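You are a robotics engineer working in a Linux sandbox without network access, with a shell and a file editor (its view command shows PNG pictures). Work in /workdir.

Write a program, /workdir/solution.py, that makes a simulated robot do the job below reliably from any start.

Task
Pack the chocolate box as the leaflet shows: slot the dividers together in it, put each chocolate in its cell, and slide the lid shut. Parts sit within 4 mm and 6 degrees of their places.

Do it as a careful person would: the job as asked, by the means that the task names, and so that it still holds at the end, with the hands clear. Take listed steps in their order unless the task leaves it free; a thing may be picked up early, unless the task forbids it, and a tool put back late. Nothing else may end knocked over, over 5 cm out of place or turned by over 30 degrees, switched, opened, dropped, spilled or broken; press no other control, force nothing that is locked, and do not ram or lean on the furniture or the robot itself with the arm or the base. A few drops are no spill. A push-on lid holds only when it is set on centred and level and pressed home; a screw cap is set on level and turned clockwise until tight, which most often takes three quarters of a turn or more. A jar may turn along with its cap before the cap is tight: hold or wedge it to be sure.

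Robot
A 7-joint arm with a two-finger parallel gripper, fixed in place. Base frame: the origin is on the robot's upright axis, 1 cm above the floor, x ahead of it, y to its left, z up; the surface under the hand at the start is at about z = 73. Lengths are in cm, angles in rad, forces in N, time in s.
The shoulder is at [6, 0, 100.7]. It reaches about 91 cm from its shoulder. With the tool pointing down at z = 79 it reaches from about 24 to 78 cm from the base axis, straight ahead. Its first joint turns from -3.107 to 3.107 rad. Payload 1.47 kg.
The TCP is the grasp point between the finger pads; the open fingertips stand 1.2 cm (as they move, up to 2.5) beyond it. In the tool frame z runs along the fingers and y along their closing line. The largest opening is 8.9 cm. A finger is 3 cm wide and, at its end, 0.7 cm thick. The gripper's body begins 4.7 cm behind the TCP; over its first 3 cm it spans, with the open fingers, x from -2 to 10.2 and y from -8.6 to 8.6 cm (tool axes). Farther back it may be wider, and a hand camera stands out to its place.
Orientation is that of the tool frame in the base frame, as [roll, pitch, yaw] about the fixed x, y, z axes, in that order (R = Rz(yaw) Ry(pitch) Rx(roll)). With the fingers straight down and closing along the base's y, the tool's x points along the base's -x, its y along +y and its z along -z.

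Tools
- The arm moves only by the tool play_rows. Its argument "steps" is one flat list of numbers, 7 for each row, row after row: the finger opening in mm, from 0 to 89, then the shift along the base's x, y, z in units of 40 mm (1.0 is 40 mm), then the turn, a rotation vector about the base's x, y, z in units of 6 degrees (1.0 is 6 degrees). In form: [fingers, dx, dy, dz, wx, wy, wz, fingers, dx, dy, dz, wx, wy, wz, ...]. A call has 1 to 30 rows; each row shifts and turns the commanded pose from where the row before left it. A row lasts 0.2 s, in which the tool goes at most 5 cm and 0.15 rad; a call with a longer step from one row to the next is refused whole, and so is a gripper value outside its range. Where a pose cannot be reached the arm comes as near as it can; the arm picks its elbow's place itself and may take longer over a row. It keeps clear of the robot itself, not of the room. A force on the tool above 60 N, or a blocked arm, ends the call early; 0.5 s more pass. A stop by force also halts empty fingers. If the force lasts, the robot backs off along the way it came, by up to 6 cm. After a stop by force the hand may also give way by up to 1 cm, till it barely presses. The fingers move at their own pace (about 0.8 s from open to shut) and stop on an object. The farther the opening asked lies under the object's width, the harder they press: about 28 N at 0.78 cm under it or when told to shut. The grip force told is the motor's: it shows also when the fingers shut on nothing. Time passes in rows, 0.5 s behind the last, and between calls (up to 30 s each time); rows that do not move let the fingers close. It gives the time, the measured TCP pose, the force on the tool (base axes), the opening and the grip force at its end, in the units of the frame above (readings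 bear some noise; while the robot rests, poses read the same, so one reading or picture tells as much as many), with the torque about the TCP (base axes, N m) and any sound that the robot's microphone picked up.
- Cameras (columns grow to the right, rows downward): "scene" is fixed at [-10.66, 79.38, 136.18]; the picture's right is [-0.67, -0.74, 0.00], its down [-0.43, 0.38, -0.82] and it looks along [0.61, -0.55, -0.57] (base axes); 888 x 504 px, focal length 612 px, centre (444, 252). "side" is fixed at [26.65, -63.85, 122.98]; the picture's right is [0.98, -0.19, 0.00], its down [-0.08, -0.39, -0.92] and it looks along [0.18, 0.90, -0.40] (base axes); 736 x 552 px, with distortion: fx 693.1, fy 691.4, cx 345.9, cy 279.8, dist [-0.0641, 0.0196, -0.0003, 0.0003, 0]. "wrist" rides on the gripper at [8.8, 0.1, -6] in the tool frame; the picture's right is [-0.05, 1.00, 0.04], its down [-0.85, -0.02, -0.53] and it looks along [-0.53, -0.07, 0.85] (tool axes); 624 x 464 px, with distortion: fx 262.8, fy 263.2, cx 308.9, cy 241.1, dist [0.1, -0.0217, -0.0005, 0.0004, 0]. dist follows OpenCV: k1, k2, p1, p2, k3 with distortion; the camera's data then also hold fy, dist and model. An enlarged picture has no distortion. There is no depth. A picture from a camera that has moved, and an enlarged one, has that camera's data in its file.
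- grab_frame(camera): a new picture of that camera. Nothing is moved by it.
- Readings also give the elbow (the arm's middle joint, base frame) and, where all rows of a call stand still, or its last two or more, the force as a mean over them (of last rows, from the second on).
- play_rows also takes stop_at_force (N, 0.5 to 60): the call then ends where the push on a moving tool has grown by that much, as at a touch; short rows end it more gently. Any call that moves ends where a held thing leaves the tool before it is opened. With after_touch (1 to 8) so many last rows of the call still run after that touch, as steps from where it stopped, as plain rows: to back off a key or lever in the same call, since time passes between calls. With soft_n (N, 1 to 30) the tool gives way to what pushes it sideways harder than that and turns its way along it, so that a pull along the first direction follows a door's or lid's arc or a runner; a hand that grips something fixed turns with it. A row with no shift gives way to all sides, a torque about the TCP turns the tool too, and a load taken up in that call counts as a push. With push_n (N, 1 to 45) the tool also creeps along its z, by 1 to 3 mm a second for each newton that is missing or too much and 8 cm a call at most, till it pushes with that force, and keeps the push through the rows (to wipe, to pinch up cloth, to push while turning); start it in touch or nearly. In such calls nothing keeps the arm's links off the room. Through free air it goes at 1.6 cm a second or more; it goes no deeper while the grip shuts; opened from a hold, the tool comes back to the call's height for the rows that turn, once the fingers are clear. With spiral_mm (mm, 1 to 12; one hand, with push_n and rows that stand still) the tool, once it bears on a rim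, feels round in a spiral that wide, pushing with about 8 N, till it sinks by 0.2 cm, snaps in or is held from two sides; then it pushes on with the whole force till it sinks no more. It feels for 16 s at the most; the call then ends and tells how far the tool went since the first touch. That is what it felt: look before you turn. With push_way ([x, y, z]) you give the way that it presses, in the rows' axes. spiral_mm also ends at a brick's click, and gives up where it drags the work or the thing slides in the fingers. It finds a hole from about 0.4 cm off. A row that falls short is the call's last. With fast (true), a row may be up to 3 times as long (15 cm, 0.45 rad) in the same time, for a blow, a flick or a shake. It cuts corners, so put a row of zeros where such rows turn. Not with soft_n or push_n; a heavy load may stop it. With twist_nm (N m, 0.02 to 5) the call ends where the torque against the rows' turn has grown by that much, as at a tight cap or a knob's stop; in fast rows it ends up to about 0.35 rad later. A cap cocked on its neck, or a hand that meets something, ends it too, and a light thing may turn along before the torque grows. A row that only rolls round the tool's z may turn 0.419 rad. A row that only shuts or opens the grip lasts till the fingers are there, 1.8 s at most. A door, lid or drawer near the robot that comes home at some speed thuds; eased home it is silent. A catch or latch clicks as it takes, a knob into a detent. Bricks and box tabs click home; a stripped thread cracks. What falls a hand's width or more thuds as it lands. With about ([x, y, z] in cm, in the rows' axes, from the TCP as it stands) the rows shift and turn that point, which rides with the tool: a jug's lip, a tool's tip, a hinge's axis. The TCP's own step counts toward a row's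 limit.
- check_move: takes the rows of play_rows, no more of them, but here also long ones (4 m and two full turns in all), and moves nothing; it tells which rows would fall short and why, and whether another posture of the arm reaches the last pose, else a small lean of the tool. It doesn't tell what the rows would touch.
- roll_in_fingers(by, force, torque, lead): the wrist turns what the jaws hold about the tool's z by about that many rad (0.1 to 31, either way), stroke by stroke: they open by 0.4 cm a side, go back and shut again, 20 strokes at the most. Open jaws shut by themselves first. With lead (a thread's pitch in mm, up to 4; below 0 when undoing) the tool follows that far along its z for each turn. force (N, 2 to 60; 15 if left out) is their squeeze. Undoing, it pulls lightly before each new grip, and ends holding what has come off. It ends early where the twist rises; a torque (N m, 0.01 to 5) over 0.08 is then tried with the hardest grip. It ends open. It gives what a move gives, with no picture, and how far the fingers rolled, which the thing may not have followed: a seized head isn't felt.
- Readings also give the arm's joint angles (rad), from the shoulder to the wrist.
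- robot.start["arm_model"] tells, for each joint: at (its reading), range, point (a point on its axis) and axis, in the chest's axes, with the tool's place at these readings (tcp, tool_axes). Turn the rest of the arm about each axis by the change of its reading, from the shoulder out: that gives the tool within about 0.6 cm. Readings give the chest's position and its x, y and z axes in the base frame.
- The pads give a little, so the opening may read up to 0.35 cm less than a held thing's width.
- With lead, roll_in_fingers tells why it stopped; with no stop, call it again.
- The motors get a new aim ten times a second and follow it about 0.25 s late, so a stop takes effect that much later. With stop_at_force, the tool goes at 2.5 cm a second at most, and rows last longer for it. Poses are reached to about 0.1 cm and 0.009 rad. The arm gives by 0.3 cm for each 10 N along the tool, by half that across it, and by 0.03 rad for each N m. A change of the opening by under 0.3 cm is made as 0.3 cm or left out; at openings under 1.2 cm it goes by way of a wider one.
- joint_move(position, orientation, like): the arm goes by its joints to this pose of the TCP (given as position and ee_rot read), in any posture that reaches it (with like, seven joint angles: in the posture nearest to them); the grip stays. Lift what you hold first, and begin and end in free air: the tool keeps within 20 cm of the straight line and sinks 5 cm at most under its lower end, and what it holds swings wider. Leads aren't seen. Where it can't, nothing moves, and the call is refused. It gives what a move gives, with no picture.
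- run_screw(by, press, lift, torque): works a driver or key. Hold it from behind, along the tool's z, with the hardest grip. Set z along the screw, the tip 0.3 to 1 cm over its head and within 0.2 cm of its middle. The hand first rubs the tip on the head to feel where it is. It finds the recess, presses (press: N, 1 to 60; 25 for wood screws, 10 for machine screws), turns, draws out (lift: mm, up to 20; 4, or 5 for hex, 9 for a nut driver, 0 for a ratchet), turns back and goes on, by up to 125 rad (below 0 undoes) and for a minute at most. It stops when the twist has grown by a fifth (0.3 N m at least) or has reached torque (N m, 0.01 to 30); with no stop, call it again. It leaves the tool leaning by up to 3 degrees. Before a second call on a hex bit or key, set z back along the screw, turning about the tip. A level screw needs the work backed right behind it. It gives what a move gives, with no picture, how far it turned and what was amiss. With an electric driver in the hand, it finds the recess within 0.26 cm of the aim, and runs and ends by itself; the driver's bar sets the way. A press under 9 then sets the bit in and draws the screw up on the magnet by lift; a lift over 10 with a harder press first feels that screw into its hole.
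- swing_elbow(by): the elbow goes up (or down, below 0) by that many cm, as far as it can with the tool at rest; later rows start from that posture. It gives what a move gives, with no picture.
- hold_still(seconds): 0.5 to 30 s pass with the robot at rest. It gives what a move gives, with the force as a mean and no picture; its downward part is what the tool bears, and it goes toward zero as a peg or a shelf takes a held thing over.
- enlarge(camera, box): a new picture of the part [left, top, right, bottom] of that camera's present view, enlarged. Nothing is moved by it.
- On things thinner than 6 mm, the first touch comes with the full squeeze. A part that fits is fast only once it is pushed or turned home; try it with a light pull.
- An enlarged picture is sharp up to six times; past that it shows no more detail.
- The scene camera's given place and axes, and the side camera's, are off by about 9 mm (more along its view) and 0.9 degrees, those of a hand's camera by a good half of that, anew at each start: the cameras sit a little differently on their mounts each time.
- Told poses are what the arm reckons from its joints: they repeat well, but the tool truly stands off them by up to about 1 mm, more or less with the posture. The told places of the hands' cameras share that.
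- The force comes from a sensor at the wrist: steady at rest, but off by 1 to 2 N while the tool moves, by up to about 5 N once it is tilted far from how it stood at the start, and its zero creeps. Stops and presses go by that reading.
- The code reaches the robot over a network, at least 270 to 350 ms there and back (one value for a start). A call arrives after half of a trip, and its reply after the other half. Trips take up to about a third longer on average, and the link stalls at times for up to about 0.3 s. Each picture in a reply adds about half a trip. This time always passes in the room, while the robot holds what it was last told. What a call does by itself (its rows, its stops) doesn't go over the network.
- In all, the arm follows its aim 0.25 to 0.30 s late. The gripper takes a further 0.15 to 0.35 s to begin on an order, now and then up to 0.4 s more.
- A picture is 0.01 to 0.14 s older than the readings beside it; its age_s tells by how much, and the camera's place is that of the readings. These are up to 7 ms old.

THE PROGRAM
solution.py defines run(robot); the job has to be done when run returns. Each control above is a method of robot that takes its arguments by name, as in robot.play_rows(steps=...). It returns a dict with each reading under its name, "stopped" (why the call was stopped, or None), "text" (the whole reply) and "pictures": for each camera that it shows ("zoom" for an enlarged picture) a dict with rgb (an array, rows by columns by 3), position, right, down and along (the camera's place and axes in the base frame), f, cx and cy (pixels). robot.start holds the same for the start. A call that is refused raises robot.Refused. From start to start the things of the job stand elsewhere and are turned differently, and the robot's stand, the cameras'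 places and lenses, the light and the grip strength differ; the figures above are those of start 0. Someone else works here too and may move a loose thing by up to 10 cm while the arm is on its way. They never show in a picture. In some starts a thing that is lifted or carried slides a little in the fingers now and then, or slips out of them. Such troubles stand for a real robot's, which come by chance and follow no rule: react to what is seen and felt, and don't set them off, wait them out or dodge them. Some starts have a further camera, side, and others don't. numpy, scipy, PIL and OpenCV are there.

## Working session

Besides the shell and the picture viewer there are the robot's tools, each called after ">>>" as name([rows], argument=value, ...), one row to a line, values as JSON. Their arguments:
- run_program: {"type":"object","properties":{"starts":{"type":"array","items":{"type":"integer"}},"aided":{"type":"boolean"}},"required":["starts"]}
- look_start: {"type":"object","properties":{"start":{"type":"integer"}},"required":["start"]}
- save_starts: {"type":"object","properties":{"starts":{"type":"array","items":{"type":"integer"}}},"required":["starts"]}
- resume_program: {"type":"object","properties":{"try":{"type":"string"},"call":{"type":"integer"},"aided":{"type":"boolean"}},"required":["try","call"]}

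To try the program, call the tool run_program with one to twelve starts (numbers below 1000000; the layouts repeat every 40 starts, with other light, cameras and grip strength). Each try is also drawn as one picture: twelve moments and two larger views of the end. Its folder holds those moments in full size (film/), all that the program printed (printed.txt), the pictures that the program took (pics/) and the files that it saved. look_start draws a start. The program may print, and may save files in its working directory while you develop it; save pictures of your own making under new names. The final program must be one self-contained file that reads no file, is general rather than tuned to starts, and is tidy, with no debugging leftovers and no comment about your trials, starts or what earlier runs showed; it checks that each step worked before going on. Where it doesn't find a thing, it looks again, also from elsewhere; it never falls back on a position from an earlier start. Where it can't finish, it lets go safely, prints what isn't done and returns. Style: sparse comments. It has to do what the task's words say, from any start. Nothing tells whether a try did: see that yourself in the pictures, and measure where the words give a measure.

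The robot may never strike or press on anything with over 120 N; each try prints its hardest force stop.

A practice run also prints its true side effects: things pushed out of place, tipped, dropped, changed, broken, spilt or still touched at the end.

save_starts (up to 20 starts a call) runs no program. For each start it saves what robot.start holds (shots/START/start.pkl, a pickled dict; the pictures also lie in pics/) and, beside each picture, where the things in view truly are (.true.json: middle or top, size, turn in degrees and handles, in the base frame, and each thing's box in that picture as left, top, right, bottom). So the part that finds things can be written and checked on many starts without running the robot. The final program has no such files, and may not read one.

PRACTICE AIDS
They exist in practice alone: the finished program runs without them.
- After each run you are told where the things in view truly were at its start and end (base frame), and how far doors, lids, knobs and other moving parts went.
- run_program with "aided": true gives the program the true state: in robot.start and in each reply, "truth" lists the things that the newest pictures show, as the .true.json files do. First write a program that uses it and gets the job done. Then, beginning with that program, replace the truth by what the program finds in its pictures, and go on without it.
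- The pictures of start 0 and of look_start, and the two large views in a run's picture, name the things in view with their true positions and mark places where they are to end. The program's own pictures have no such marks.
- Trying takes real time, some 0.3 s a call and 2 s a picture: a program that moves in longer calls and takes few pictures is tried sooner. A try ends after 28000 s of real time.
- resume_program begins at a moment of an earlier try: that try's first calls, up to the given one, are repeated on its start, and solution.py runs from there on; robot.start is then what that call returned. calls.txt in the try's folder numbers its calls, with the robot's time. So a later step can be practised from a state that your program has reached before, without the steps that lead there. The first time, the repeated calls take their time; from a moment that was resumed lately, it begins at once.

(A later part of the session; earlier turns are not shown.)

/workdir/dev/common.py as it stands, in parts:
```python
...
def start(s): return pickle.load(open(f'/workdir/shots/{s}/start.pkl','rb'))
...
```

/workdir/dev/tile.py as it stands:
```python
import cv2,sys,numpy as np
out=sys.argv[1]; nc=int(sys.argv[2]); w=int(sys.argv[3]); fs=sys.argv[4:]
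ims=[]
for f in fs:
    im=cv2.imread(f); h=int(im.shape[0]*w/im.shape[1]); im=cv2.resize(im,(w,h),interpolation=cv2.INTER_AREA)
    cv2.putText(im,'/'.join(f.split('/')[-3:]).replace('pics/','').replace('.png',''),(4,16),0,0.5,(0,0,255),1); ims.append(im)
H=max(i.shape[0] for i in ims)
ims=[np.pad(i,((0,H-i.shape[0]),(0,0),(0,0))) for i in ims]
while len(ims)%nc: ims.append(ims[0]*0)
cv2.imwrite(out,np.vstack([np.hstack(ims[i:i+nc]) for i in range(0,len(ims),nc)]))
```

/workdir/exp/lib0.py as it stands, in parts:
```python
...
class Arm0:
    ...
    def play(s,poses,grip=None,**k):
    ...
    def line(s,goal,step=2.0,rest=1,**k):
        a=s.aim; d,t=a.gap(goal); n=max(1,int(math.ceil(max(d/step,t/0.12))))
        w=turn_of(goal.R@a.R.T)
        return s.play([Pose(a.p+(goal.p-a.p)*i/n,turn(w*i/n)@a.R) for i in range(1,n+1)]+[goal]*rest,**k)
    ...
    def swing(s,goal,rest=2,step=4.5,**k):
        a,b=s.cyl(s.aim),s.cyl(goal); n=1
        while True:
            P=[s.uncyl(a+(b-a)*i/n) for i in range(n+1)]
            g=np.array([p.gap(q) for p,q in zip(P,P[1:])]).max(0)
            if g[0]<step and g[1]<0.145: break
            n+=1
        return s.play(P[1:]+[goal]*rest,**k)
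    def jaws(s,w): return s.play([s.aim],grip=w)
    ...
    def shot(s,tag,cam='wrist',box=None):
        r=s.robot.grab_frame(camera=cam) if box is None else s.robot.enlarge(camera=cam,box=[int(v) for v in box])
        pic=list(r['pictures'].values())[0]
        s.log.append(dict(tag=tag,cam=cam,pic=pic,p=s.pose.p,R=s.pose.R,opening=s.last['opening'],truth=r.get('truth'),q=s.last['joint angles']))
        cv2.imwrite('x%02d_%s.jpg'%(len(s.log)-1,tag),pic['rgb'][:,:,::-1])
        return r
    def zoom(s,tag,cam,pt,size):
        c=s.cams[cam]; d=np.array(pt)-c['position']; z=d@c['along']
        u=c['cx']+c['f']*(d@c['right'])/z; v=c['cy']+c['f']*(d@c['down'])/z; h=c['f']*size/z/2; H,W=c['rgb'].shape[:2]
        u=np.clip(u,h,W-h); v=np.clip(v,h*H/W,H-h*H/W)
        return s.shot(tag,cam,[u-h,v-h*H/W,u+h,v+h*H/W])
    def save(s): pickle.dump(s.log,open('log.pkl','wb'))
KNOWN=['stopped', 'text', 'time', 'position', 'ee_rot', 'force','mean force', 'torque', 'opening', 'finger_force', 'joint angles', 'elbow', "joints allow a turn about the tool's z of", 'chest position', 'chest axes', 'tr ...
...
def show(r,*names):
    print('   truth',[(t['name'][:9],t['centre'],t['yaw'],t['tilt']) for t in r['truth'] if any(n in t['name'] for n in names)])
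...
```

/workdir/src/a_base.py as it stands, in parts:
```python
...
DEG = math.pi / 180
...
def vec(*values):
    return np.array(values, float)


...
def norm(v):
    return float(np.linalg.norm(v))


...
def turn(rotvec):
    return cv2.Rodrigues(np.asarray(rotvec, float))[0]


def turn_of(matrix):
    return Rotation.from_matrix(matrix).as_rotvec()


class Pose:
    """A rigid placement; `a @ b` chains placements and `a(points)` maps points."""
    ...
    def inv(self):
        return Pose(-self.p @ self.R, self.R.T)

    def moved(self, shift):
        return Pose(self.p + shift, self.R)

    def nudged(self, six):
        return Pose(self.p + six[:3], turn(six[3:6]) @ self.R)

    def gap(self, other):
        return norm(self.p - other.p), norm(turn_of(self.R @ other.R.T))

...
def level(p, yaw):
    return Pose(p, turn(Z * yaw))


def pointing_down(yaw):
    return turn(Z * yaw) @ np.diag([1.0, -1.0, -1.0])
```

View /workdir/viz/m.png

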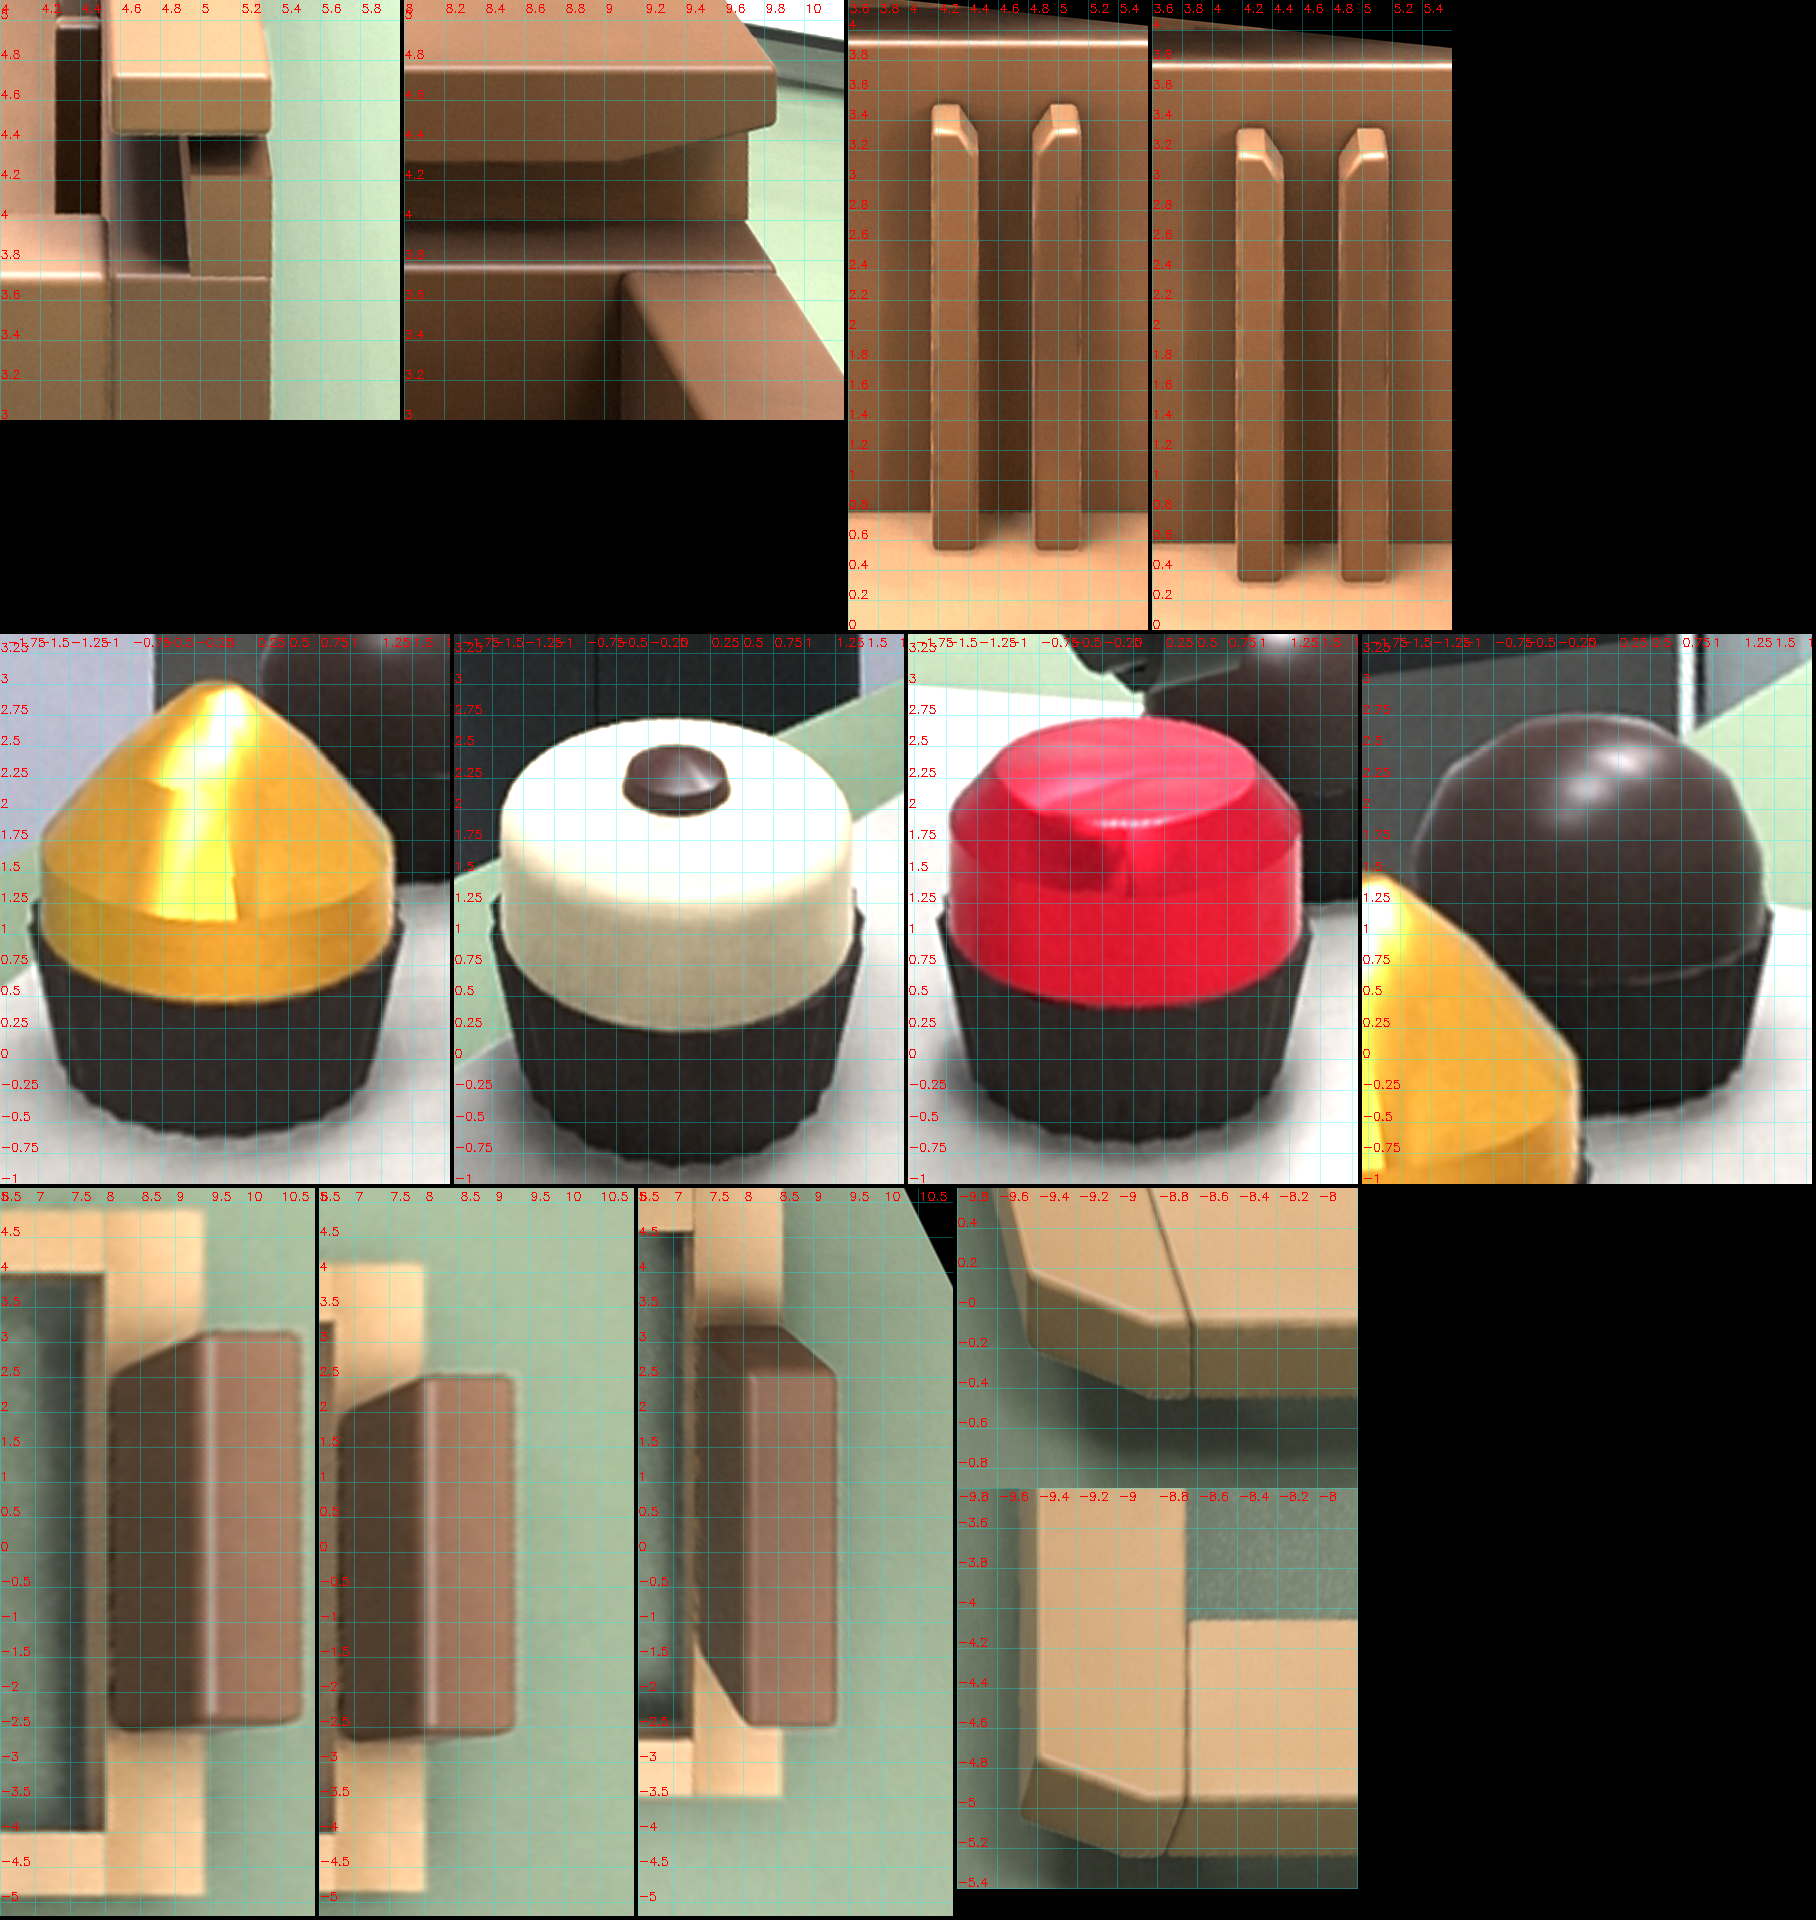

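```bash
cd /workdir
cat > exp/e3.py <<'E'

def settle(a,g,tag=''):
    for i in range(5):
        d,t=a.pose.gap(g)
        if d<0.06 and t<0.005: break
        a.aim=a.pose; a.line(g,rest=2)
    a.aim=a.pose; print(tag,'settled',i,np.round(a.pose.p-g.p,2),np.round(turn_of(a.pose.R@g.R.T),3))
def go(a,g,**k):
    a.aim=a.pose; return a.line(g,**k)
def rel(a,d,**k):
    a.aim=a.pose; return a.line(a.pose.moved(d),**k)
def st(a,tag): print(tag,np.round(a.pose.p,2),a.last['force'],a.last['torque'],a.last['opening'],a.last['finger_force'],{k:v for k,v in a.last.items() if k not in KNOWN and 'stopped' not in k})
def run(robot):
    a=Arm0(robot); a.cams=robot.start['pictures']; th=robot.start['truth']; s=0.9934
    B=level([47.56,33.32,73.0],1.6023)
    a.swing(Pose([35,40,92],pointing_down(0.5)))
    for i in range(12): a.line(a.aim.moved(X*0.025),rest=1); print('x',a.last['position'],a.last['ee_rot'])
    for i in range(10): a.line(a.aim.nudged(vec(0,0,0,0,0,.0025)),rest=1); print('yaw',a.last['position'],a.last['ee_rot'])
    for i in range(8):
        g=a.aim.nudged(vec(0,.025,0,.0025,0,0)); a.play([g.nudged(vec(0,0,.4,0,0,.02)),g,g,g]); print('wig',a.last['position'],a.last['ee_rot'])
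    D=[t for t in th if 'divider' in t['name'] and 'block' not in t['name']]
    for i,t in enumerate(D):
        yaw=t['yaw']*DEG+(0 if i==0 else math.pi)
        depth=1.0 if i else 1.2
        off=0 if i else -2.28
        G=Pose([off,0,2.44-depth],pointing_down(0))
        g=level([*t['centre'][:2],76.38],yaw)@G
        a.aim=a.pose; a.swing(g.moved(Z*8),grip=1.3); go(a,g.moved(Z*2),step=3); settle(a,g.moved(Z*2))
        rel(a,-Z*2,step=0.5,stop_at_force=5); a.jaws(0); st(a,'shut'); rel(a,Z*6)
        h=B@level([0 if i==0 else (i-2)*4.6*s,0,3.3*s],0 if i==0 else -90*DEG)@G
        a.swing(h.moved(Z*6)); go(a,h.moved(Z*4.6)); settle(a,h.moved(Z*4.6))
        show(a.shot('over'),'long','box')
        rel(a,Z*((-0.3 if i==0 else 1.15)-4.6),step=0.3,stop_at_force=5); st(a,'in'); print('left',a.pose.p-h.p)
        a.jaws(1.3); st(a,'open'); go(a,h.moved(Z*8),step=3); show(a.zoom('out','scene',B.p+Z*3,26),'g divider','t divider','e box')
    C=[t for t in th if 'pral' in t['name'] or 'truf' in t['name']]
    for i,t in enumerate(C):
        g=Pose([*t['centre'][:2],73.6+1.15+2.48],pointing_down({0:0,1:0,3:90,6:90}.get(i,-45)*DEG))
        a.aim=a.pose; a.swing(g.moved(Z*6),grip=3.6); go(a,g.moved(Z*2),step=3); settle(a,g.moved(Z*2))
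        rel(a,-Z*2,step=0.5,stop_at_force=5); w=[2.8,2.7,2.6,2.5,2.4,2.3,2.0,0][i]; a.jaws(w); st(a,'shut %s %.1f'%(t['name'],w)); rel(a,Z*5); st(a,'up'); a.shot('held')
        cx=(i%4-1.5)*4.6
        h=B@Pose([cx*s+(0.2 if i%4==0 else 0),2.375*s*(1 if i<4 else -1),(4.05 if i%4==0 else 3.4)+2.48],pointing_down(-90*DEG))
        a.swing(h.moved(Z*4)); go(a,h.moved(Z*2.5)); settle(a,h.moved(Z*2.5)); rel(a,-Z*(2.5+(1 if i in (4,5) else 0)),step=.4,stop_at_force=4); st(a,'in'); print('left',a.pose.p-h.p)
        a.jaws(3.15); st(a,'open'); go(a,h.moved(Z*6),step=2); r=a.zoom('out','scene',B.p+Z*3,26)
        print('    ',[(q['name'][:4],np.round(B.inv()(q['centre']),1).tolist(),q['tilt']) for q in r['truth'] if norm(B.inv()(q['centre']))<10 and 'divider' not in q['name']])
    Lp=Pose([69.86,14.815,74.348],turn(Z*.188)@turn([.085,.01,0]))
    G=Pose([8.68*s,0,2.5+0.25],pointing_down(-90*DEG))
    g=Lp@G; a.aim=a.pose; a.swing(g.moved(Z*7),grip=3); go(a,g.moved(Z*2)); settle(a,g.moved(Z*2)); rel(a,-Z*2,step=.5,stop_at_force=5); a.jaws(0); st(a,'lid'); rel(a,Z*6); show(a.shot('lid'),'lid')
    a.save()
E
cat src/a_base.py exp/lib0.py exp/e3.py > solution.py
```

```text
(no output)
```

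>>> run_program(starts=[0], aided=true)

```text
start 0: the program ran to its end; ended at 384 s after 232 calls; force stops 0; side effects: cb gold1 broken; picture: runs/007_start0/film.png
truly, at the start (base frame, cm): chocolate box middle [47.6, 33.3, 75.4], turned 92.0 degrees; long divider middle [27.9, 48.8, 75.0], turned 26.0 degrees; short divider middle [27.7, 46.5, 75.0], turned -147.0 degrees; short divider middle [29.8, 43.3, 75.0], turned -147.0 degrees; short divider middle [31.8, 40.1, 75.0], turned -147.0 degrees; dark chocolate truffle middle [46.1, 3.8, 74.9], turned 101.0 degrees; gold foil praline middle [49.3, 0.5, 75.1], turned -51.0 degrees; white chocolate praline middle [52.4, -5.0, 74.7], turned -31.0 degrees; red foil praline middle [52.6, 4.4, 74.8], turned 17.0 degrees; white chocolate praline middle [57.8, -9.4, 74.7], turned 179.0 degrees; red foil praline middle [62.0, -6.0, 74.8], turned -158.0 degrees; dark chocolate truffle middle [50.7, 8.0, 74.9], turned -112.0 degrees; gold foil praline middle [59.4, -2.1, 75.1], turned -102.0 degrees; sliding lid middle [69.9, 14.8, 75.0], turned 11.0 degrees; divider block middle [28.7, 44.9, 73.8], turned -57.0 degrees
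truly, at the end (base frame, cm): chocolate box middle [47.5, 33.6, 75.4], turned 91.0 degrees; long divider middle [47.5, 33.6, 74.9], turned 91.0 degrees; short divider middle [27.7, 46.5, 75.0], turned -146.0 degrees; short divider middle [47.5, 33.6, 74.9], turned -179.0 degrees; short divider middle [47.4, 38.2, 74.9], turned -179.0 degrees; dark chocolate truffle middle [45.3, 26.9, 74.8], turned 102.0 degrees; gold foil praline middle [45.1, 31.2, 75.0], turned -50.0 degrees; white chocolate praline middle [45.2, 35.9, 74.6], turned 15.0 degrees; red foil praline middle [45.0, 40.3, 74.7], turned -70.0 degrees; white chocolate praline middle [50.2, 26.9, 74.6], turned -136.0 degrees; red foil praline middle [50.1, 31.3, 74.7], turned -109.0 degrees; dark chocolate truffle middle [49.9, 35.9, 74.8], turned 161.0 degrees; gold foil praline middle [49.7, 40.3, 75.0], turned -60.0 degrees; sliding lid middle [69.9, 14.8, 75.0], turned 11.0 degrees; lid rest middle [70.8, 13.5, 73.7], turned -75.0 degrees; chocolate platter middle [54.8, -0.5, 73.3], turned -51.0 degrees
line 2.3 [62.01 -5.92 77.26] [0.1, -0.4, 0.4] [0.07, 0.01, 0.01] 2.67 9.8 {}
up [62.   -5.94 82.29] [0.1, -0.4, -0.2] [0.04, 0.0, 0.01] 2.67 10.0 {}
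 settled 0 [ 0.03 -0.02 -0.02] [ 0.002  0.002 -0.004]
STOP time: 315.6 stopped in row 10: the force on the tool changed by as much as was asked; the commanded pose now lies on the row's line, as far along as the tool got [50.09 31.17 78.01] [0.1, -0.2, 1.0]
in [50.09 31.17 78.01] [0.1, -0.2, 1.0] [0.07, 0.01, 0.01] 2.67 10.3 {}
left [ 0.09987738  0.05937116 -0.87      ]
open [50.09 31.15 78.01] [0.1, -0.5, 0.3] [0.04, 0.02, 0.01] 3.13 0.1 {}
     [('choc', [0.3, 0.1, 2.4], 0), ('dark', [-6.3, 2.5, 1.8], 0), ('gold', [-2.0, 2.5, 2.0], 0), ('whit', [2.7, 2.3, 1.6], 0), ('red ', [7.1, 2.3, 1.7], 0), ('whit', [-6.5, -2.4, 1.6], 0), ('red ', [-2.1, -2.5, 1.7], 0)]
 settled 1 [0.01 0.04 0.01] [0.002 0.004 0.002]
shut dark chocolate truffle 2.0 [50.66  7.95 77.24] [0.2, -0.3, 0.2] [0.05, 0.03, 0.01] 2.67 16.2 {}
up [50.71  7.99 82.3 ] [0.3, -0.1, -0.1] [0.02, 0.05, 0.01] 2.67 16.5 {}
 settled 2 [-0.02 -0.03  0.05] [ 0.    -0.001 -0.001]
in [49.86 35.7  78.84] [0.1, -0.4, 0.0] [0.06, 0.01, 0.0] 2.67 15.6 {}
left [ 0.01381401  0.02199862 -0.04      ]
open [49.86 35.7  78.85] [0.2, -0.2, 0.3] [0.04, 0.03, 0.0] 3.16 0.0 {}
     [('choc', [0.3, 0.1, 2.4], 0), ('dark', [-6.3, 2.5, 1.8], 0), ('gold', [-2.0, 2.5, 2.0], 0), ('whit', [2.7, 2.3, 1.6], 0), ('red ', [7.1, 2.3, 1.7], 0), ('whit', [-6.5, -2.4, 1.6], 0), ('red ', [-2.1, -2.5, 1.7], 0), ('dark', [2.5, -2.4, 1.8], 0)]
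 settled 0 [-0.01  0.04 -0.04] [0.001 0.002 0.   ]
shut gold foil praline 0.0 [59.42 -2.04 77.25] [0.1, -0.3, 0.1] [0.05, 0.01, 0.0] 2.35 27.7 {}
up [59.4  -2.15 82.29] [0.3, -0.2, -0.2] [0.04, 0.04, 0.01] 2.29 27.7 {}
 settled 0 [ 0.01  0.   -0.01] [-0.001 -0.    -0.004]
in [49.7  40.26 78.92] [0.3, -0.2, 0.0] [0.05, 0.03, 0.02] 2.23 27.5 {}
left [-0.00224935  0.01462607  0.04      ]
open [49.7  40.26 78.91] [0.3, -0.2, 0.1] [0.04, 0.04, 0.02] 3.13 0.1 {}
     [('choc', [0.3, 0.1, 2.4], 0), ('dark', [-6.3, 2.5, 1.8], 0), ('gold', [-2.0, 2.5, 2.0], 0), ('whit', [2.7, 2.3, 1.6], 0), ('red ', [7.1, 2.3, 1.7], 0), ('whit', [-6.5, -2.4, 1.6], 0), ('red ', [-2.1, -2.5, 1.7], 0), ('dark', [2.5, -2.4, 1.8], 0), ('gold', [6.9, -2.4, 2.0], 0)]
 settled 4 [-2.53  2.31  2.55] [-0.006 -0.018  0.11 ]
lid [75.81 18.53 79.57] [0.2, -0.2, 0.0] [0.04, 0.03, 0.0] 0.0 20.7 {}
   truth [('sliding l', [69.9, 14.8, 75.0], 11.0, 5), ('lid rest', [70.8, 13.5, 73.7], -75.0, 0)]
```

```bash
cd /workdir; R=runs/007_start0; sed 's/stopped in row \([0-9]*\): the force on the tool changed by as much as was asked; the commanded pose now lies on the row.s line, as far along as the tool got/row \1/' $R/printed.txt | grep -v "^     \[" | head -108 | cut -c1-230;  python3 dev/tile.py viz/m.png 3 624 $R/x0[2378]*.jpg $R/x2[23]*.jpg
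```

```text
x [35.02, 39.99, 92.07] [-3.14, 0.002, 0.501]
x [35.02, 39.99, 92.07] [-3.14, 0.002, 0.501]
x [35.02, 39.99, 92.07] [-3.14, 0.002, 0.501]
x [35.16, 39.99, 92.09] [-3.14, 0.002, 0.501]
x [35.15, 39.99, 92.08] [-3.14, 0.002, 0.501]
x [35.15, 39.99, 92.08] [-3.14, 0.002, 0.501]
x [35.15, 39.99, 92.08] [-3.14, 0.002, 0.501]
x [35.15, 39.99, 92.08] [-3.14, 0.002, 0.501]
x [35.15, 39.99, 92.08] [-3.14, 0.002, 0.501]
x [35.15, 39.99, 92.08] [-3.14, 0.002, 0.501]
x [35.31, 40.0, 92.07] [-3.14, 0.002, 0.501]
x [35.3, 40.0, 92.06] [-3.14, 0.002, 0.501]
yaw [35.3, 40.0, 92.06] [-3.14, 0.002, 0.501]
yaw [35.3, 40.0, 92.06] [-3.14, 0.002, 0.501]
yaw [35.3, 40.0, 92.06] [-3.14, 0.002, 0.501]
yaw [35.3, 40.0, 92.07] [-3.14, 0.002, 0.51]
yaw [35.3, 40.0, 92.06] [-3.14, 0.002, 0.51]
yaw [35.3, 40.0, 92.06] [-3.14, 0.002, 0.51]
yaw [35.3, 40.0, 92.07] [-3.14, 0.002, 0.518]
yaw [35.3, 40.0, 92.07] [-3.14, 0.002, 0.518]
yaw [35.3, 40.0, 92.07] [-3.14, 0.002, 0.518]
yaw [35.29, 40.0, 92.07] [-3.14, 0.002, 0.518]
wig [35.28, 40.0, 92.03] [-3.14, 0.0, 0.522]
wig [35.25, 40.03, 92.04] [-3.138, -0.002, 0.524]
wig [35.27, 40.02, 92.09] [-3.138, -0.002, 0.524]
wig [35.29, 40.09, 92.02] [-3.133, -0.007, 0.52]
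wig [35.29, 40.07, 92.07] [-3.133, -0.007, 0.524]
wig [35.21, 40.18, 92.05] [-3.133, -0.007, 0.525]
wig [35.26, 40.15, 92.05] [-3.124, -0.009, 0.522]
wig [35.28, 40.13, 92.05] [-3.124, -0.011, 0.524]
 settled 1 [0.05 0.01 0.02] [-0.001 -0.     0.001]
STOP time: 53.4 row 5 [25.88 47.84 78.08] [0.2, -0.1, 0.1]
shut [25.88 47.85 78.12] [0.0, -0.1, 0.2] [0.03, 0.01, 0.0] 0.32 25.1 {}
 settled 0 [ 0.03 -0.03  0.04] [-0.002  0.     0.002]
   truth [('chocolate', [47.6, 33.3, 75.4], 92.0, 0), ('long divi', [47.6, 33.3, 79.1], 92.0, 1), ('chocolate', [65.7, 56.0, 85.3], -68.0, 0)]
STOP time: 65.7 row 17 [47.64 31.07 78.  ] [-0.1, -0.1, 0.6]
in [47.64 31.07 78.  ] [-0.1, -0.1, 0.6] [0.05, -0.01, 0.0] 0.29 25.1 {}
left [0.00818351 0.02886866 0.48178   ]
open [47.64 31.07 78.  ] [0.1, -0.1, 0.1] [0.02, 0.01, 0.0] 1.28 0.0 {}
   truth [('chocolate', [47.6, 33.4, 75.4], 92.0, 0), ('long divi', [47.6, 33.4, 74.9], 92.0, 0), ('short div', [27.7, 46.5, 75.0], -147.0, 0), ('short div', [29.8, 43.3, 75.0], -147.0, 0), ('short div', [31.8, 40.1, 75.0], -147.0
 settled 4 [0.05 0.04 0.06] [ 0.006  0.004 -0.004]
shut [27.77 46.55 77.82] [0.1, -0.3, 0.1] [0.05, 0.02, -0.01] 0.29 24.7 {}
STOP time: 86.8 stopped in row 4: the held thing left the tool; the commanded pose is now the measured one [27.72 46.47 83.82] [0.0, -0.3, -0.1]
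 settled 4 [-0.    0.02  0.  ] [-0.002  0.003  0.003]
   truth [('chocolate', [47.6, 33.4, 75.4], 92.0, 0), ('long divi', [47.6, 33.4, 74.9], 92.0, 0)]
in [47.67 28.76 78.81] [0.1, -0.1, 0.2] [0.03, 0.02, -0.01] 0.0 22.1 {}
left [-0.03393663  0.00737255  1.09178   ]
open [47.68 28.75 78.82] [0.0, -0.4, 0.0] [0.06, 0.0, -0.01] 1.28 0.2 {}
   truth [('chocolate', [47.6, 33.4, 75.4], 92.0, 0), ('long divi', [47.6, 33.4, 74.9], 92.0, 0), ('short div', [27.7, 46.5, 75.0], -146.0, 0), ('short div', [29.8, 43.3, 75.0], -147.0, 0), ('short div', [31.8, 40.1, 75.0], -147.0
 settled 4 [ 0.02 -0.08  0.02] [-0.002  0.001 -0.002]
shut [29.83 43.29 77.82] [0.0, -0.1, 0.1] [0.04, 0.0, -0.01] 0.32 25.2 {}
 settled 3 [-0.01  0.    0.05] [-0.001  0.002  0.003]
   truth [('chocolate', [47.6, 33.4, 75.4], 92.0, 0), ('long divi', [47.6, 33.4, 74.9], 92.0, 0), ('chocolate', [65.7, 56.0, 85.3], -68.0, 0)]
in [47.56 33.39 78.89] [0.0, -0.2, -0.1] [0.03, -0.02, 0.0] 0.29 25.2 {}
left [0.      0.07    1.17178]
open [47.56 33.4  78.91] [0.0, -0.2, 0.0] [0.03, -0.02, 0.0] 1.28 0.1 {}
   truth [('chocolate', [47.5, 33.4, 75.4], 92.0, 0), ('long divi', [47.5, 33.4, 74.9], 92.0, 0), ('short div', [27.7, 46.5, 75.0], -146.0, 0), ('short div', [47.5, 33.4, 74.9], -178.0, 0), ('short div', [31.8, 40.1, 75.0], -147.0
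 settled 0 [0.04 0.02 0.01] [0.001 0.001 0.002]
shut [31.82 40.15 77.83] [0.2, 0.1, 0.4] [0.0, 0.0, 0.01] 0.29 24.9 {}
 settled 4 [0.01 0.01 0.02] [0.001 0.005 0.   ]
   truth [('chocolate', [47.5, 33.4, 75.4], 92.0, 0), ('long divi', [47.5, 33.4, 74.9], 92.0, 0), ('chocolate', [65.7, 56.0, 85.3], -68.0, 0)]
in [47.45 37.88 78.86] [0.0, 0.0, 0.3] [0.03, -0.01, 0.01] 0.29 25.0 {}
left [ 0.03393663 -0.00737255  1.14178   ]
open [47.47 37.91 78.87] [0.1, -0.1, 0.0] [0.02, 0.0, 0.01] 1.28 0.1 {}
   truth [('chocolate', [47.6, 33.4, 75.4], 92.0, 0), ('long divi', [47.5, 33.4, 74.9], 92.0, 0), ('short div', [27.7, 46.5, 75.0], -146.0, 0), ('short div', [47.6, 33.4, 74.9], -178.0, 0), ('short div', [47.4, 38.0, 74.9], -178.0
 settled 4 [0.01 0.   0.01] [ 0.004 -0.001  0.003]
shut dark chocolate truffle 2.8 [46.06  3.81 77.26] [0.1, -0.2, 0.2] [0.05, 0.0, 0.0] 2.81 0.0 {}
up [46.06  3.78 82.28] [0.1, -0.1, -0.2] [0.01, 0.01, 0.01] 2.81 0.1 {}
 settled 3 [ 0.01 -0.01 -0.02] [ 0.002  0.002 -0.004]
in [45.35 26.59 79.49] [0.1, -0.3, -0.2] [0.05, 0.01, 0.01] 2.81 0.4 {}
left [-0.06145095 -0.00452683 -0.04      ]
open [45.36 26.6  79.51] [0.0, -0.2, -0.1] [0.05, -0.01, 0.0] 3.07 0.1 {}
 settled 1 [-0.02  0.03 -0.01] [ 0.004  0.002 -0.002]
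shut gold foil praline 2.7 [49.31  0.51 77.27] [0.1, -0.1, 0.1] [0.04, 0.02, 0.01] 2.81 2.4 {}
up [49.31  0.54 82.31] [0.1, -0.3, -0.2] [0.05, 0.0, 0.01] 2.81 2.1 {}
 settled 3 [-0.04 -0.    0.  ] [0.002 0.    0.003]
in [45.18 30.93 78.86] [0.1, -0.2, -0.1] [0.05, 0.01, 0.01] 2.81 2.2 {}
left [-0.09381401 -0.03199862 -0.02      ]
open [45.18 30.94 78.88] [0.1, -0.3, 0.0] [0.06, 0.01, 0.01] 3.19 0.1 {}
 settled 0 [-0.03  0.    0.01] [0.002 0.002 0.   ]
shut white chocolate praline 2.6 [52.44 -4.95 77.29] [0.1, -0.3, 0.2] [0.06, 0.01, 0.01] 2.81 4.2 {}
up [52.39 -4.95 82.28] [0.0, -0.4, -0.2] [0.06, 0.0, 0.01] 2.81 4.0 {}
 settled 4 [ 0.03  0.02 -0.05] [-0.004  0.004 -0.003]
in [45.15 35.53 78.88] [0.1, -0.2, -0.1] [0.03, 0.0, 0.01] 2.81 4.7 {}
left [0.02012262 0.00062884 0.        ]
open [45.16 35.53 78.89] [-0.1, -0.2, 0.1] [0.04, -0.02, 0.01] 3.13 0.0 {}
 settled 0 [0.05 0.02 0.02] [-0.003  0.004  0.   ]
shut red foil praline 2.5 [52.63  4.43 77.19] [0.3, -0.5, 0.1] [0.07, 0.04, 0.01] 2.64 6.7 {}
up [52.61  4.42 82.18] [0.3, -0.5, -0.1] [0.08, 0.05, 0.01] 2.67 5.6 {}
 settled 0 [ 0.01 -0.02  0.01] [-0.     0.002  0.001]
in [45.01 40.06 78.88] [0.2, -0.4, 0.1] [0.06, 0.03, 0.01] 2.67 5.6 {}
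left [ 0.02405925 -0.03674371  0.        ]
open [45.01 40.06 78.89] [0.3, -0.4, 0.2] [0.05, 0.04, 0.01] 3.13 0.1 {}
 settled 4 [ 0.    0.03 -0.04] [-0.003 -0.    -0.002]
shut white chocolate praline 2.4 [57.79 -9.43 77.19] [0.3, -0.5, 0.4] [0.07, 0.04, 0.01] 2.73 7.7 {}
up [57.78 -9.41 82.2 ] [0.1, -0.5, 0.0] [0.08, 0.02, 0.01] 2.73 7.5 {}
 settled 0 [ 0.02  0.03 -0.03] [0.002 0.002 0.001]
STOP time: 294.4 row 7 [50.17 26.74 80.13] [0.3, -0.3, 0.0]
in [50.17 26.74 80.13] [0.3, -0.3, 0.0] [0.04, 0.04, 0.01] 2.73 7.2 {}
left [ 0.04224044 -0.00315705  0.6       ]
open [50.17 26.75 80.15] [0.3, -0.2, 0.1] [0.03, 0.04, 0.01] 3.16 0.1 {}
 settled 0 [-0.02  0.02  0.  ] [ 0.001 -0.001 -0.002]
shut red foil praline 2.3 [62.01 -5.92 77.26] [0.1, -0.4, 0.4] [0.07, 0.01, 0.01] 2.67 9.8 {}
up [62.   -5.94 82.29] [0.1, -0.4, -0.2] [0.04, 0.0, 0.01] 2.67 10.0 {}
 settled 0 [ 0.03 -0.02 -0.02] [ 0.002  0.002 -0.004]
STOP time: 315.6 row 10 [50.09 31.17 78.01] [0.1, -0.2, 1.0]
in [50.09 31.17 78.01] [0.1, -0.2, 1.0] [0.07, 0.01, 0.01] 2.67 10.3 {}
left [ 0.09987738  0.05937116 -0.87      ]
```

View /workdir/viz/m.png

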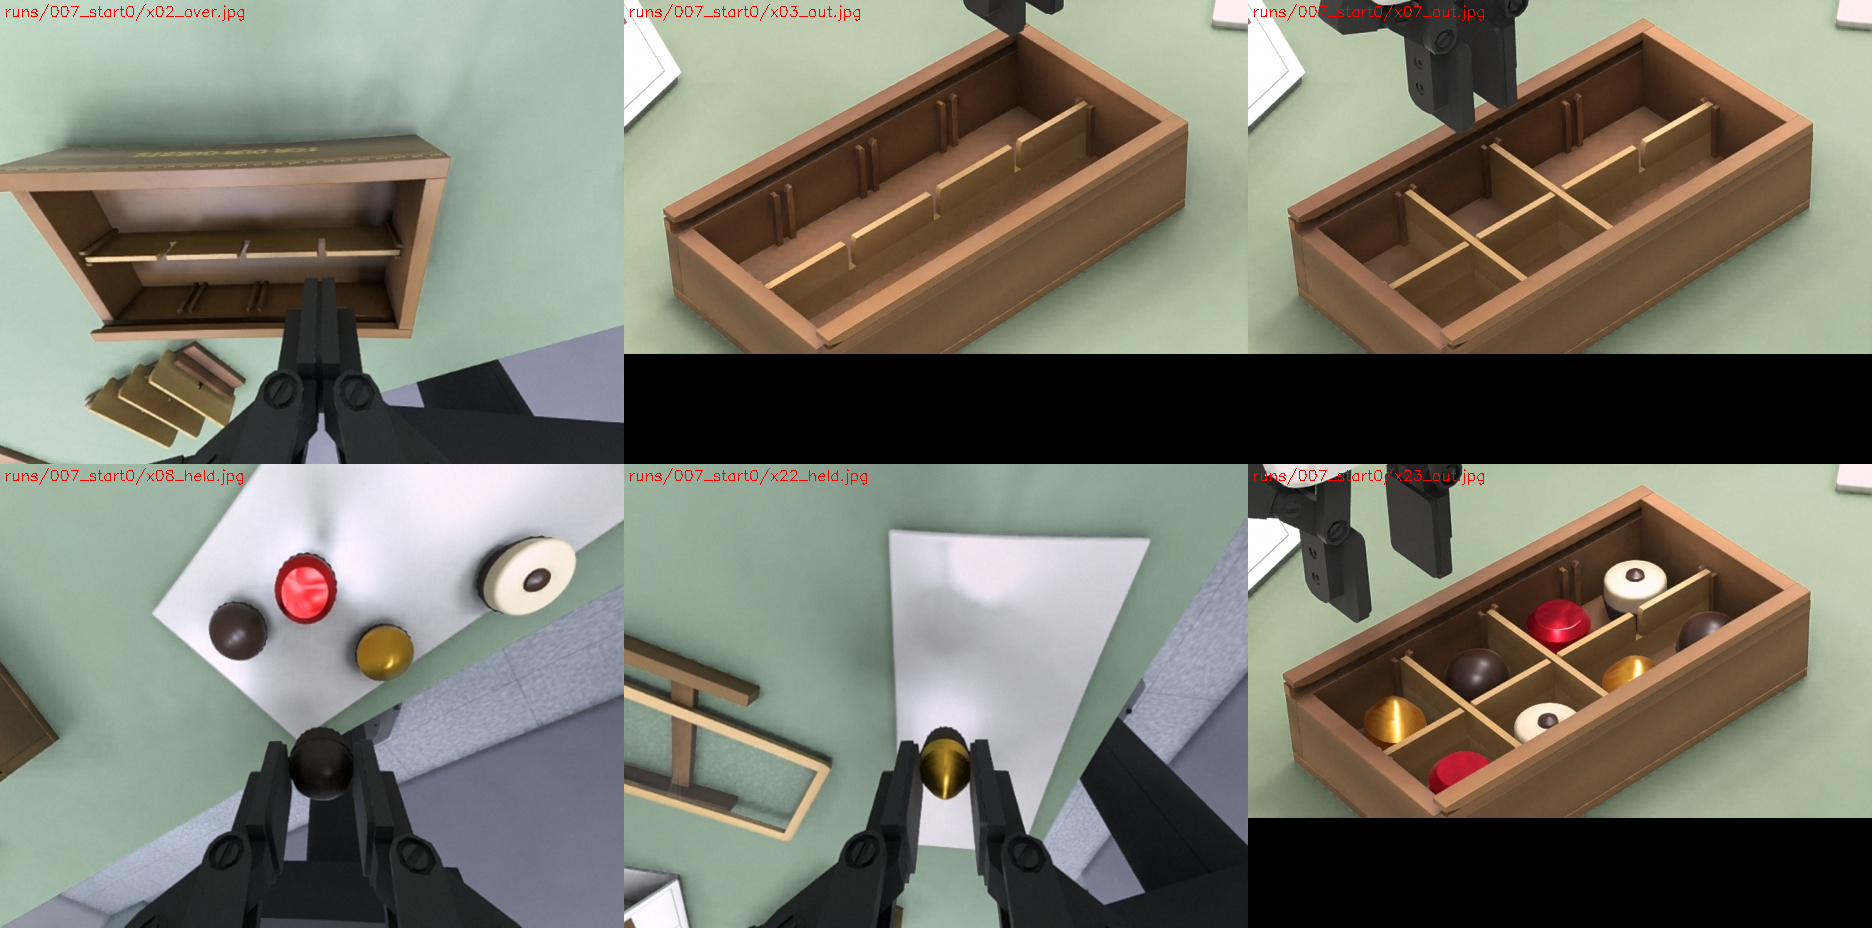

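```bash
cd /workdir
tail -22 runs/007_start0/calls.txt | tr '\n' ';'; python3 - <<'E'
s=open('/workdir/exp/e3.py').read()
s=s[:s.index('def run')]+'''
def run(robot):
    a=Arm0(robot); s=0.9934
    a.cams={c:robot.grab_frame(camera=c)['pictures'][c] for c in('scene','side')}
    B=level([47.5,33.6,73.0],91*DEG)
    G=Pose([-2.3*s,4.975*s,3.55+2.48],pointing_down(0))
    g=B@G; a.swing(g.moved(Z*6),grip=1.6); go(a,g.moved(Z*2)); settle(a,g.moved(Z*2)); rel(a,-Z*2,step=.5,stop_at_force=5); st(a,'down'); a.jaws(0); st(a,'box'); rel(a,Z*1,rest=3); st(a,'lifted'); show(a.zoom('box','scene',B.p+Z*3,30),'e box')
    B=level([41,33,73.0],150*DEG); g=B@G
    go(a,g.moved(Z*1),step=1); st(a,'moved'); show(a.zoom('box','scene',B.p+Z*3,30),'e box'); go(a,g,step=.3,stop_at_force=8); a.jaws(1.6); rel(a,Z*10); show(a.zoom('box','scene',B.p+Z*3,30),'e box','pral','truf')
    Lp=Pose([69.86,14.815,74.348],turn(Z*.188)@turn([.085,.01,0]))
    G=Pose([8.68*s,0,1.0],pointing_down(0)@turn(Y*15*DEG))@Pose([0,0,-2.28+0.45])
    g=Lp@G; a.aim=a.pose; a.swing(g.moved(Z*7),grip=6.2); go(a,g.moved(Z*2)); settle(a,g.moved(Z*2)); rel(a,-Z*2,step=.5,stop_at_force=5); a.jaws(0); st(a,'lid'); rel(a,Z*6,rest=3); st(a,'lid'); show(a.shot('lid'),'lid'); show(a.zoom('lid','scene',a.pose.p,40),'lid')
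    h=B@Pose([(9.8+9.375)*s+1,0,4.25*s])@G; a.aim=a.pose
    a.swing(h.moved(Z*6)); go(a,h); settle(a,h); show(a.shot('lid'),'lid'); show(a.zoom('lid','scene',B([14,0,4]),40),'lid','e box')
    for i in range(7):
        rel(a,-B.R[:,0]*3,step=.5,stop_at_force=6); st(a,'slide'); show(a.zoom('lid','scene',B([10,0,4]),40),'g lid','e box')
    a.jaws(6.2); rel(a,Z*8)
    a.save()
'''
open('/workdir/exp/e4.py','w').write(s)
E
cat src/a_base.py exp/lib0.py exp/e4.py > solution.py
```

```text
211 351.5 s play_rows;212 353.4 s play_rows;213 355.0 s play_rows;214 356.7 s play_rows;215 357.0 s grab_frame;216 360.6 s play_rows;217 361.9 s play_rows;218 364.4 s play_rows;219 366.1 s play_rows;220 367.8 s play_rows;221 368.1 s enlarge;222 371.1 s play_rows;223 372.2 s play_rows;224 373.5 s play_rows;225 374.6 s play_rows;226 375.6 s play_rows;227 376.9 s play_rows;228 377.9 s play_rows;229 379.9 s play_rows;230 381.5 s play_rows;231 383.1 s play_rows;232 383.5 s grab_frame;
```

>>> resume_program(try="007_start0", call=231, aided=true)

```text
start 0: the program ran to its end; ended at 458 s after 46 calls; force stops 0; side effects: cb gold1 broken; picture: runs/008_start0/film.png
truly, at the start (base frame, cm): chocolate box middle [47.6, 33.3, 75.4], turned 92.0 degrees; long divider middle [27.9, 48.8, 75.0], turned 26.0 degrees; short divider middle [27.7, 46.5, 75.0], turned -147.0 degrees; short divider middle [29.8, 43.3, 75.0], turned -147.0 degrees; short divider middle [31.8, 40.1, 75.0], turned -147.0 degrees; dark chocolate truffle middle [46.1, 3.8, 74.9], turned 101.0 degrees; gold foil praline middle [49.3, 0.5, 75.1], turned -51.0 degrees; white chocolate praline middle [52.4, -5.0, 74.7], turned -31.0 degrees; red foil praline middle [52.6, 4.4, 74.8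], turned 17.0 degrees; white chocolate praline middle [57.8, -9.4, 74.7], turned 179.0 degrees; red foil praline middle [62.0, -6.0, 74.8], turned -158.0 degrees; dark chocolate truffle middle [50.7, 8.0, 74.9], turned -112.0 degrees; gold foil praline middle [59.4, -2.1, 75.1], turned -102.0 degrees; sliding lid middle [69.9, 14.8, 75.0], turned 11.0 degrees; divider block middle [28.7, 44.9, 73.8], turned -57.0 degrees
truly, at the end (base frame, cm): chocolate box middle [44.2, 31.1, 75.4], turned 150.0 degrees; long divider middle [44.2, 31.1, 74.9], turned 150.0 degrees; short divider middle [27.0, 46.9, 75.0], turned -147.0 degrees; short divider middle [44.2, 31.2, 74.9], turned -120.0 degrees; short divider middle [40.2, 33.5, 74.9], turned -120.0 degrees; dark chocolate truffle middle [48.7, 25.7, 74.8], turned 161.0 degrees; gold foil praline middle [45.0, 27.9, 75.0], turned 9.0 degrees; white chocolate praline middle [41.0, 30.4, 74.6], turned 73.0 degrees; red foil praline middle [37.2, 32.7, 74.7], turned -12.0 degrees; white chocolate praline middle [51.4, 29.8, 74.6], turned -77.0 degrees; red foil praline middle [47.6, 32.1, 74.7], turned -51.0 degrees; dark chocolate truffle middle [43.4, 34.3, 74.8], turned -141.0 degrees; gold foil praline middle [39.7, 36.7, 75.0], turned -2.0 degrees; sliding lid middle [41.7, 32.5, 77.7], turned 150.0 degrees; divider block middle [28.0, 45.2, 73.8], turned -57.0 degrees; chocolate box leaflet middle [65.7, 56.0, 85.3], turned -68.0 degrees
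0.0] 0.81 27.6 {}
   truth [('chocolate', [41.1, 33.0, 76.4], 150.0, 0)]
   truth [('chocolate', [41.2, 33.4, 75.7], 150.0, 2), ('dark choc', [45.7, 28.0, 74.9], 161.0, 2), ('gold foil', [42.0, 30.1, 75.2], 8.0, 2), ('white cho', [38.0, 32.6, 75.0], 73.0, 2), ('red foil ', [34.3, 34.9, 75.2], -12.0, 2), ('white cho', [48.4, 32.1, 74.7], -78.0, 2), ('red foil ', [44.6, 34.4, 74.9], -52.0, 2), ('dark choc', [40.5, 36.6, 75.2], -141.0, 2), ('gold foil', [36.9, 38.9, 75.5], -2.0, 2)]
 settled 0 [-0.02  0.02  0.04] [ 0.    -0.002  0.   ]
lid [77.92 16.14 77.05] [0.3, -0.2, 0.1] [0.05, 0.01, 0.03] 5.19 27.7 {}
lid [77.94 16.12 83.07] [0.1, -0.5, -0.1] [0.1, -0.01, 0.04] 5.19 27.8 {}
   truth [('sliding l', [69.9, 14.7, 81.0], 11.0, 5), ('lid rest', [70.8, 13.5, 73.7], -75.0, 0)]
   truth [('sliding l', [69.9, 14.7, 81.0], 11.0, 5), ('lid rest', [70.8, 13.5, 73.7], -75.0, 0)]
 settled 4 [-0.02  0.02  0.03] [ 0.003 -0.002  0.004]
   truth [('sliding l', [23.7, 43.1, 77.8], 150.0, 0)]
   truth [('chocolate', [41.2, 33.4, 75.7], 150.0, 2), ('sliding l', [23.7, 43.1, 77.8], 150.0, 0)]
slide [19.18 45.56 79.97] [0.0, -0.1, -0.4] [0.04, 0.01, 0.01] 5.19 28.1 {}
   truth [('chocolate', [43.0, 32.6, 75.4], 152.0, 0), ('sliding l', [26.3, 41.6, 77.8], 150.0, 0)]
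slide [21.71 44.07 79.95] [0.0, 0.0, -0.9] [0.04, 0.09, 0.01] 5.19 27.7 {}
   truth [('chocolate', [43.1, 32.3, 75.4], 153.0, 0), ('sliding l', [28.8, 40.0, 77.8], 150.0, 0)]
slide [24.31 42.55 79.94] [0.0, 0.3, -0.6] [0.01, 0.05, 0.07] 5.19 27.8 {}
   truth [('chocolate', [43.5, 31.8, 75.4], 152.0, 0), ('sliding l', [31.4, 38.5, 77.8], 150.0, 0)]
slide [26.92 41.11 79.96] [0.0, 0.1, -0.5] [0.04, 0.04, 0.03] 5.19 28.0 {}
   truth [('chocolate', [43.7, 31.6, 75.4], 151.0, 0), ('sliding l', [34.0, 37.1, 77.8], 150.0, 0), ('chocolate', [65.7, 56.0, 85.3], -68.0, 0)]
slide [29.5  39.58 79.96] [0.1, 0.0, -0.6] [0.02, 0.07, 0.02] 5.19 27.5 {}
   truth [('chocolate', [43.8, 31.4, 75.4], 151.0, 0), ('sliding l', [36.6, 35.5, 77.8], 150.0, 0), ('chocolate', [65.7, 56.0, 85.3], -68.0, 0)]
slide [32.06 38.09 79.99] [0.1, -0.1, -0.8] [0.06, 0.07, 0.01] 5.19 27.8 {}
   truth [('chocolate', [44.1, 31.2, 75.4], 150.0, 0), ('sliding l', [39.1, 34.0, 77.8], 150.0, 0), ('chocolate', [65.7, 56.0, 85.3], -68.0, 0)]
slide [34.61 36.62 79.98] [-0.1, -0.1, -0.9] [0.04, 0.1, -0.01] 5.19 27.3 {}
   truth [('chocolate', [44.2, 31.1, 75.4], 150.0, 0), ('sliding l', [41.7, 32.5, 77.8], 150.0, 0), ('chocolate', [65.7, 56.0, 85.3], -68.0, 0)]
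```

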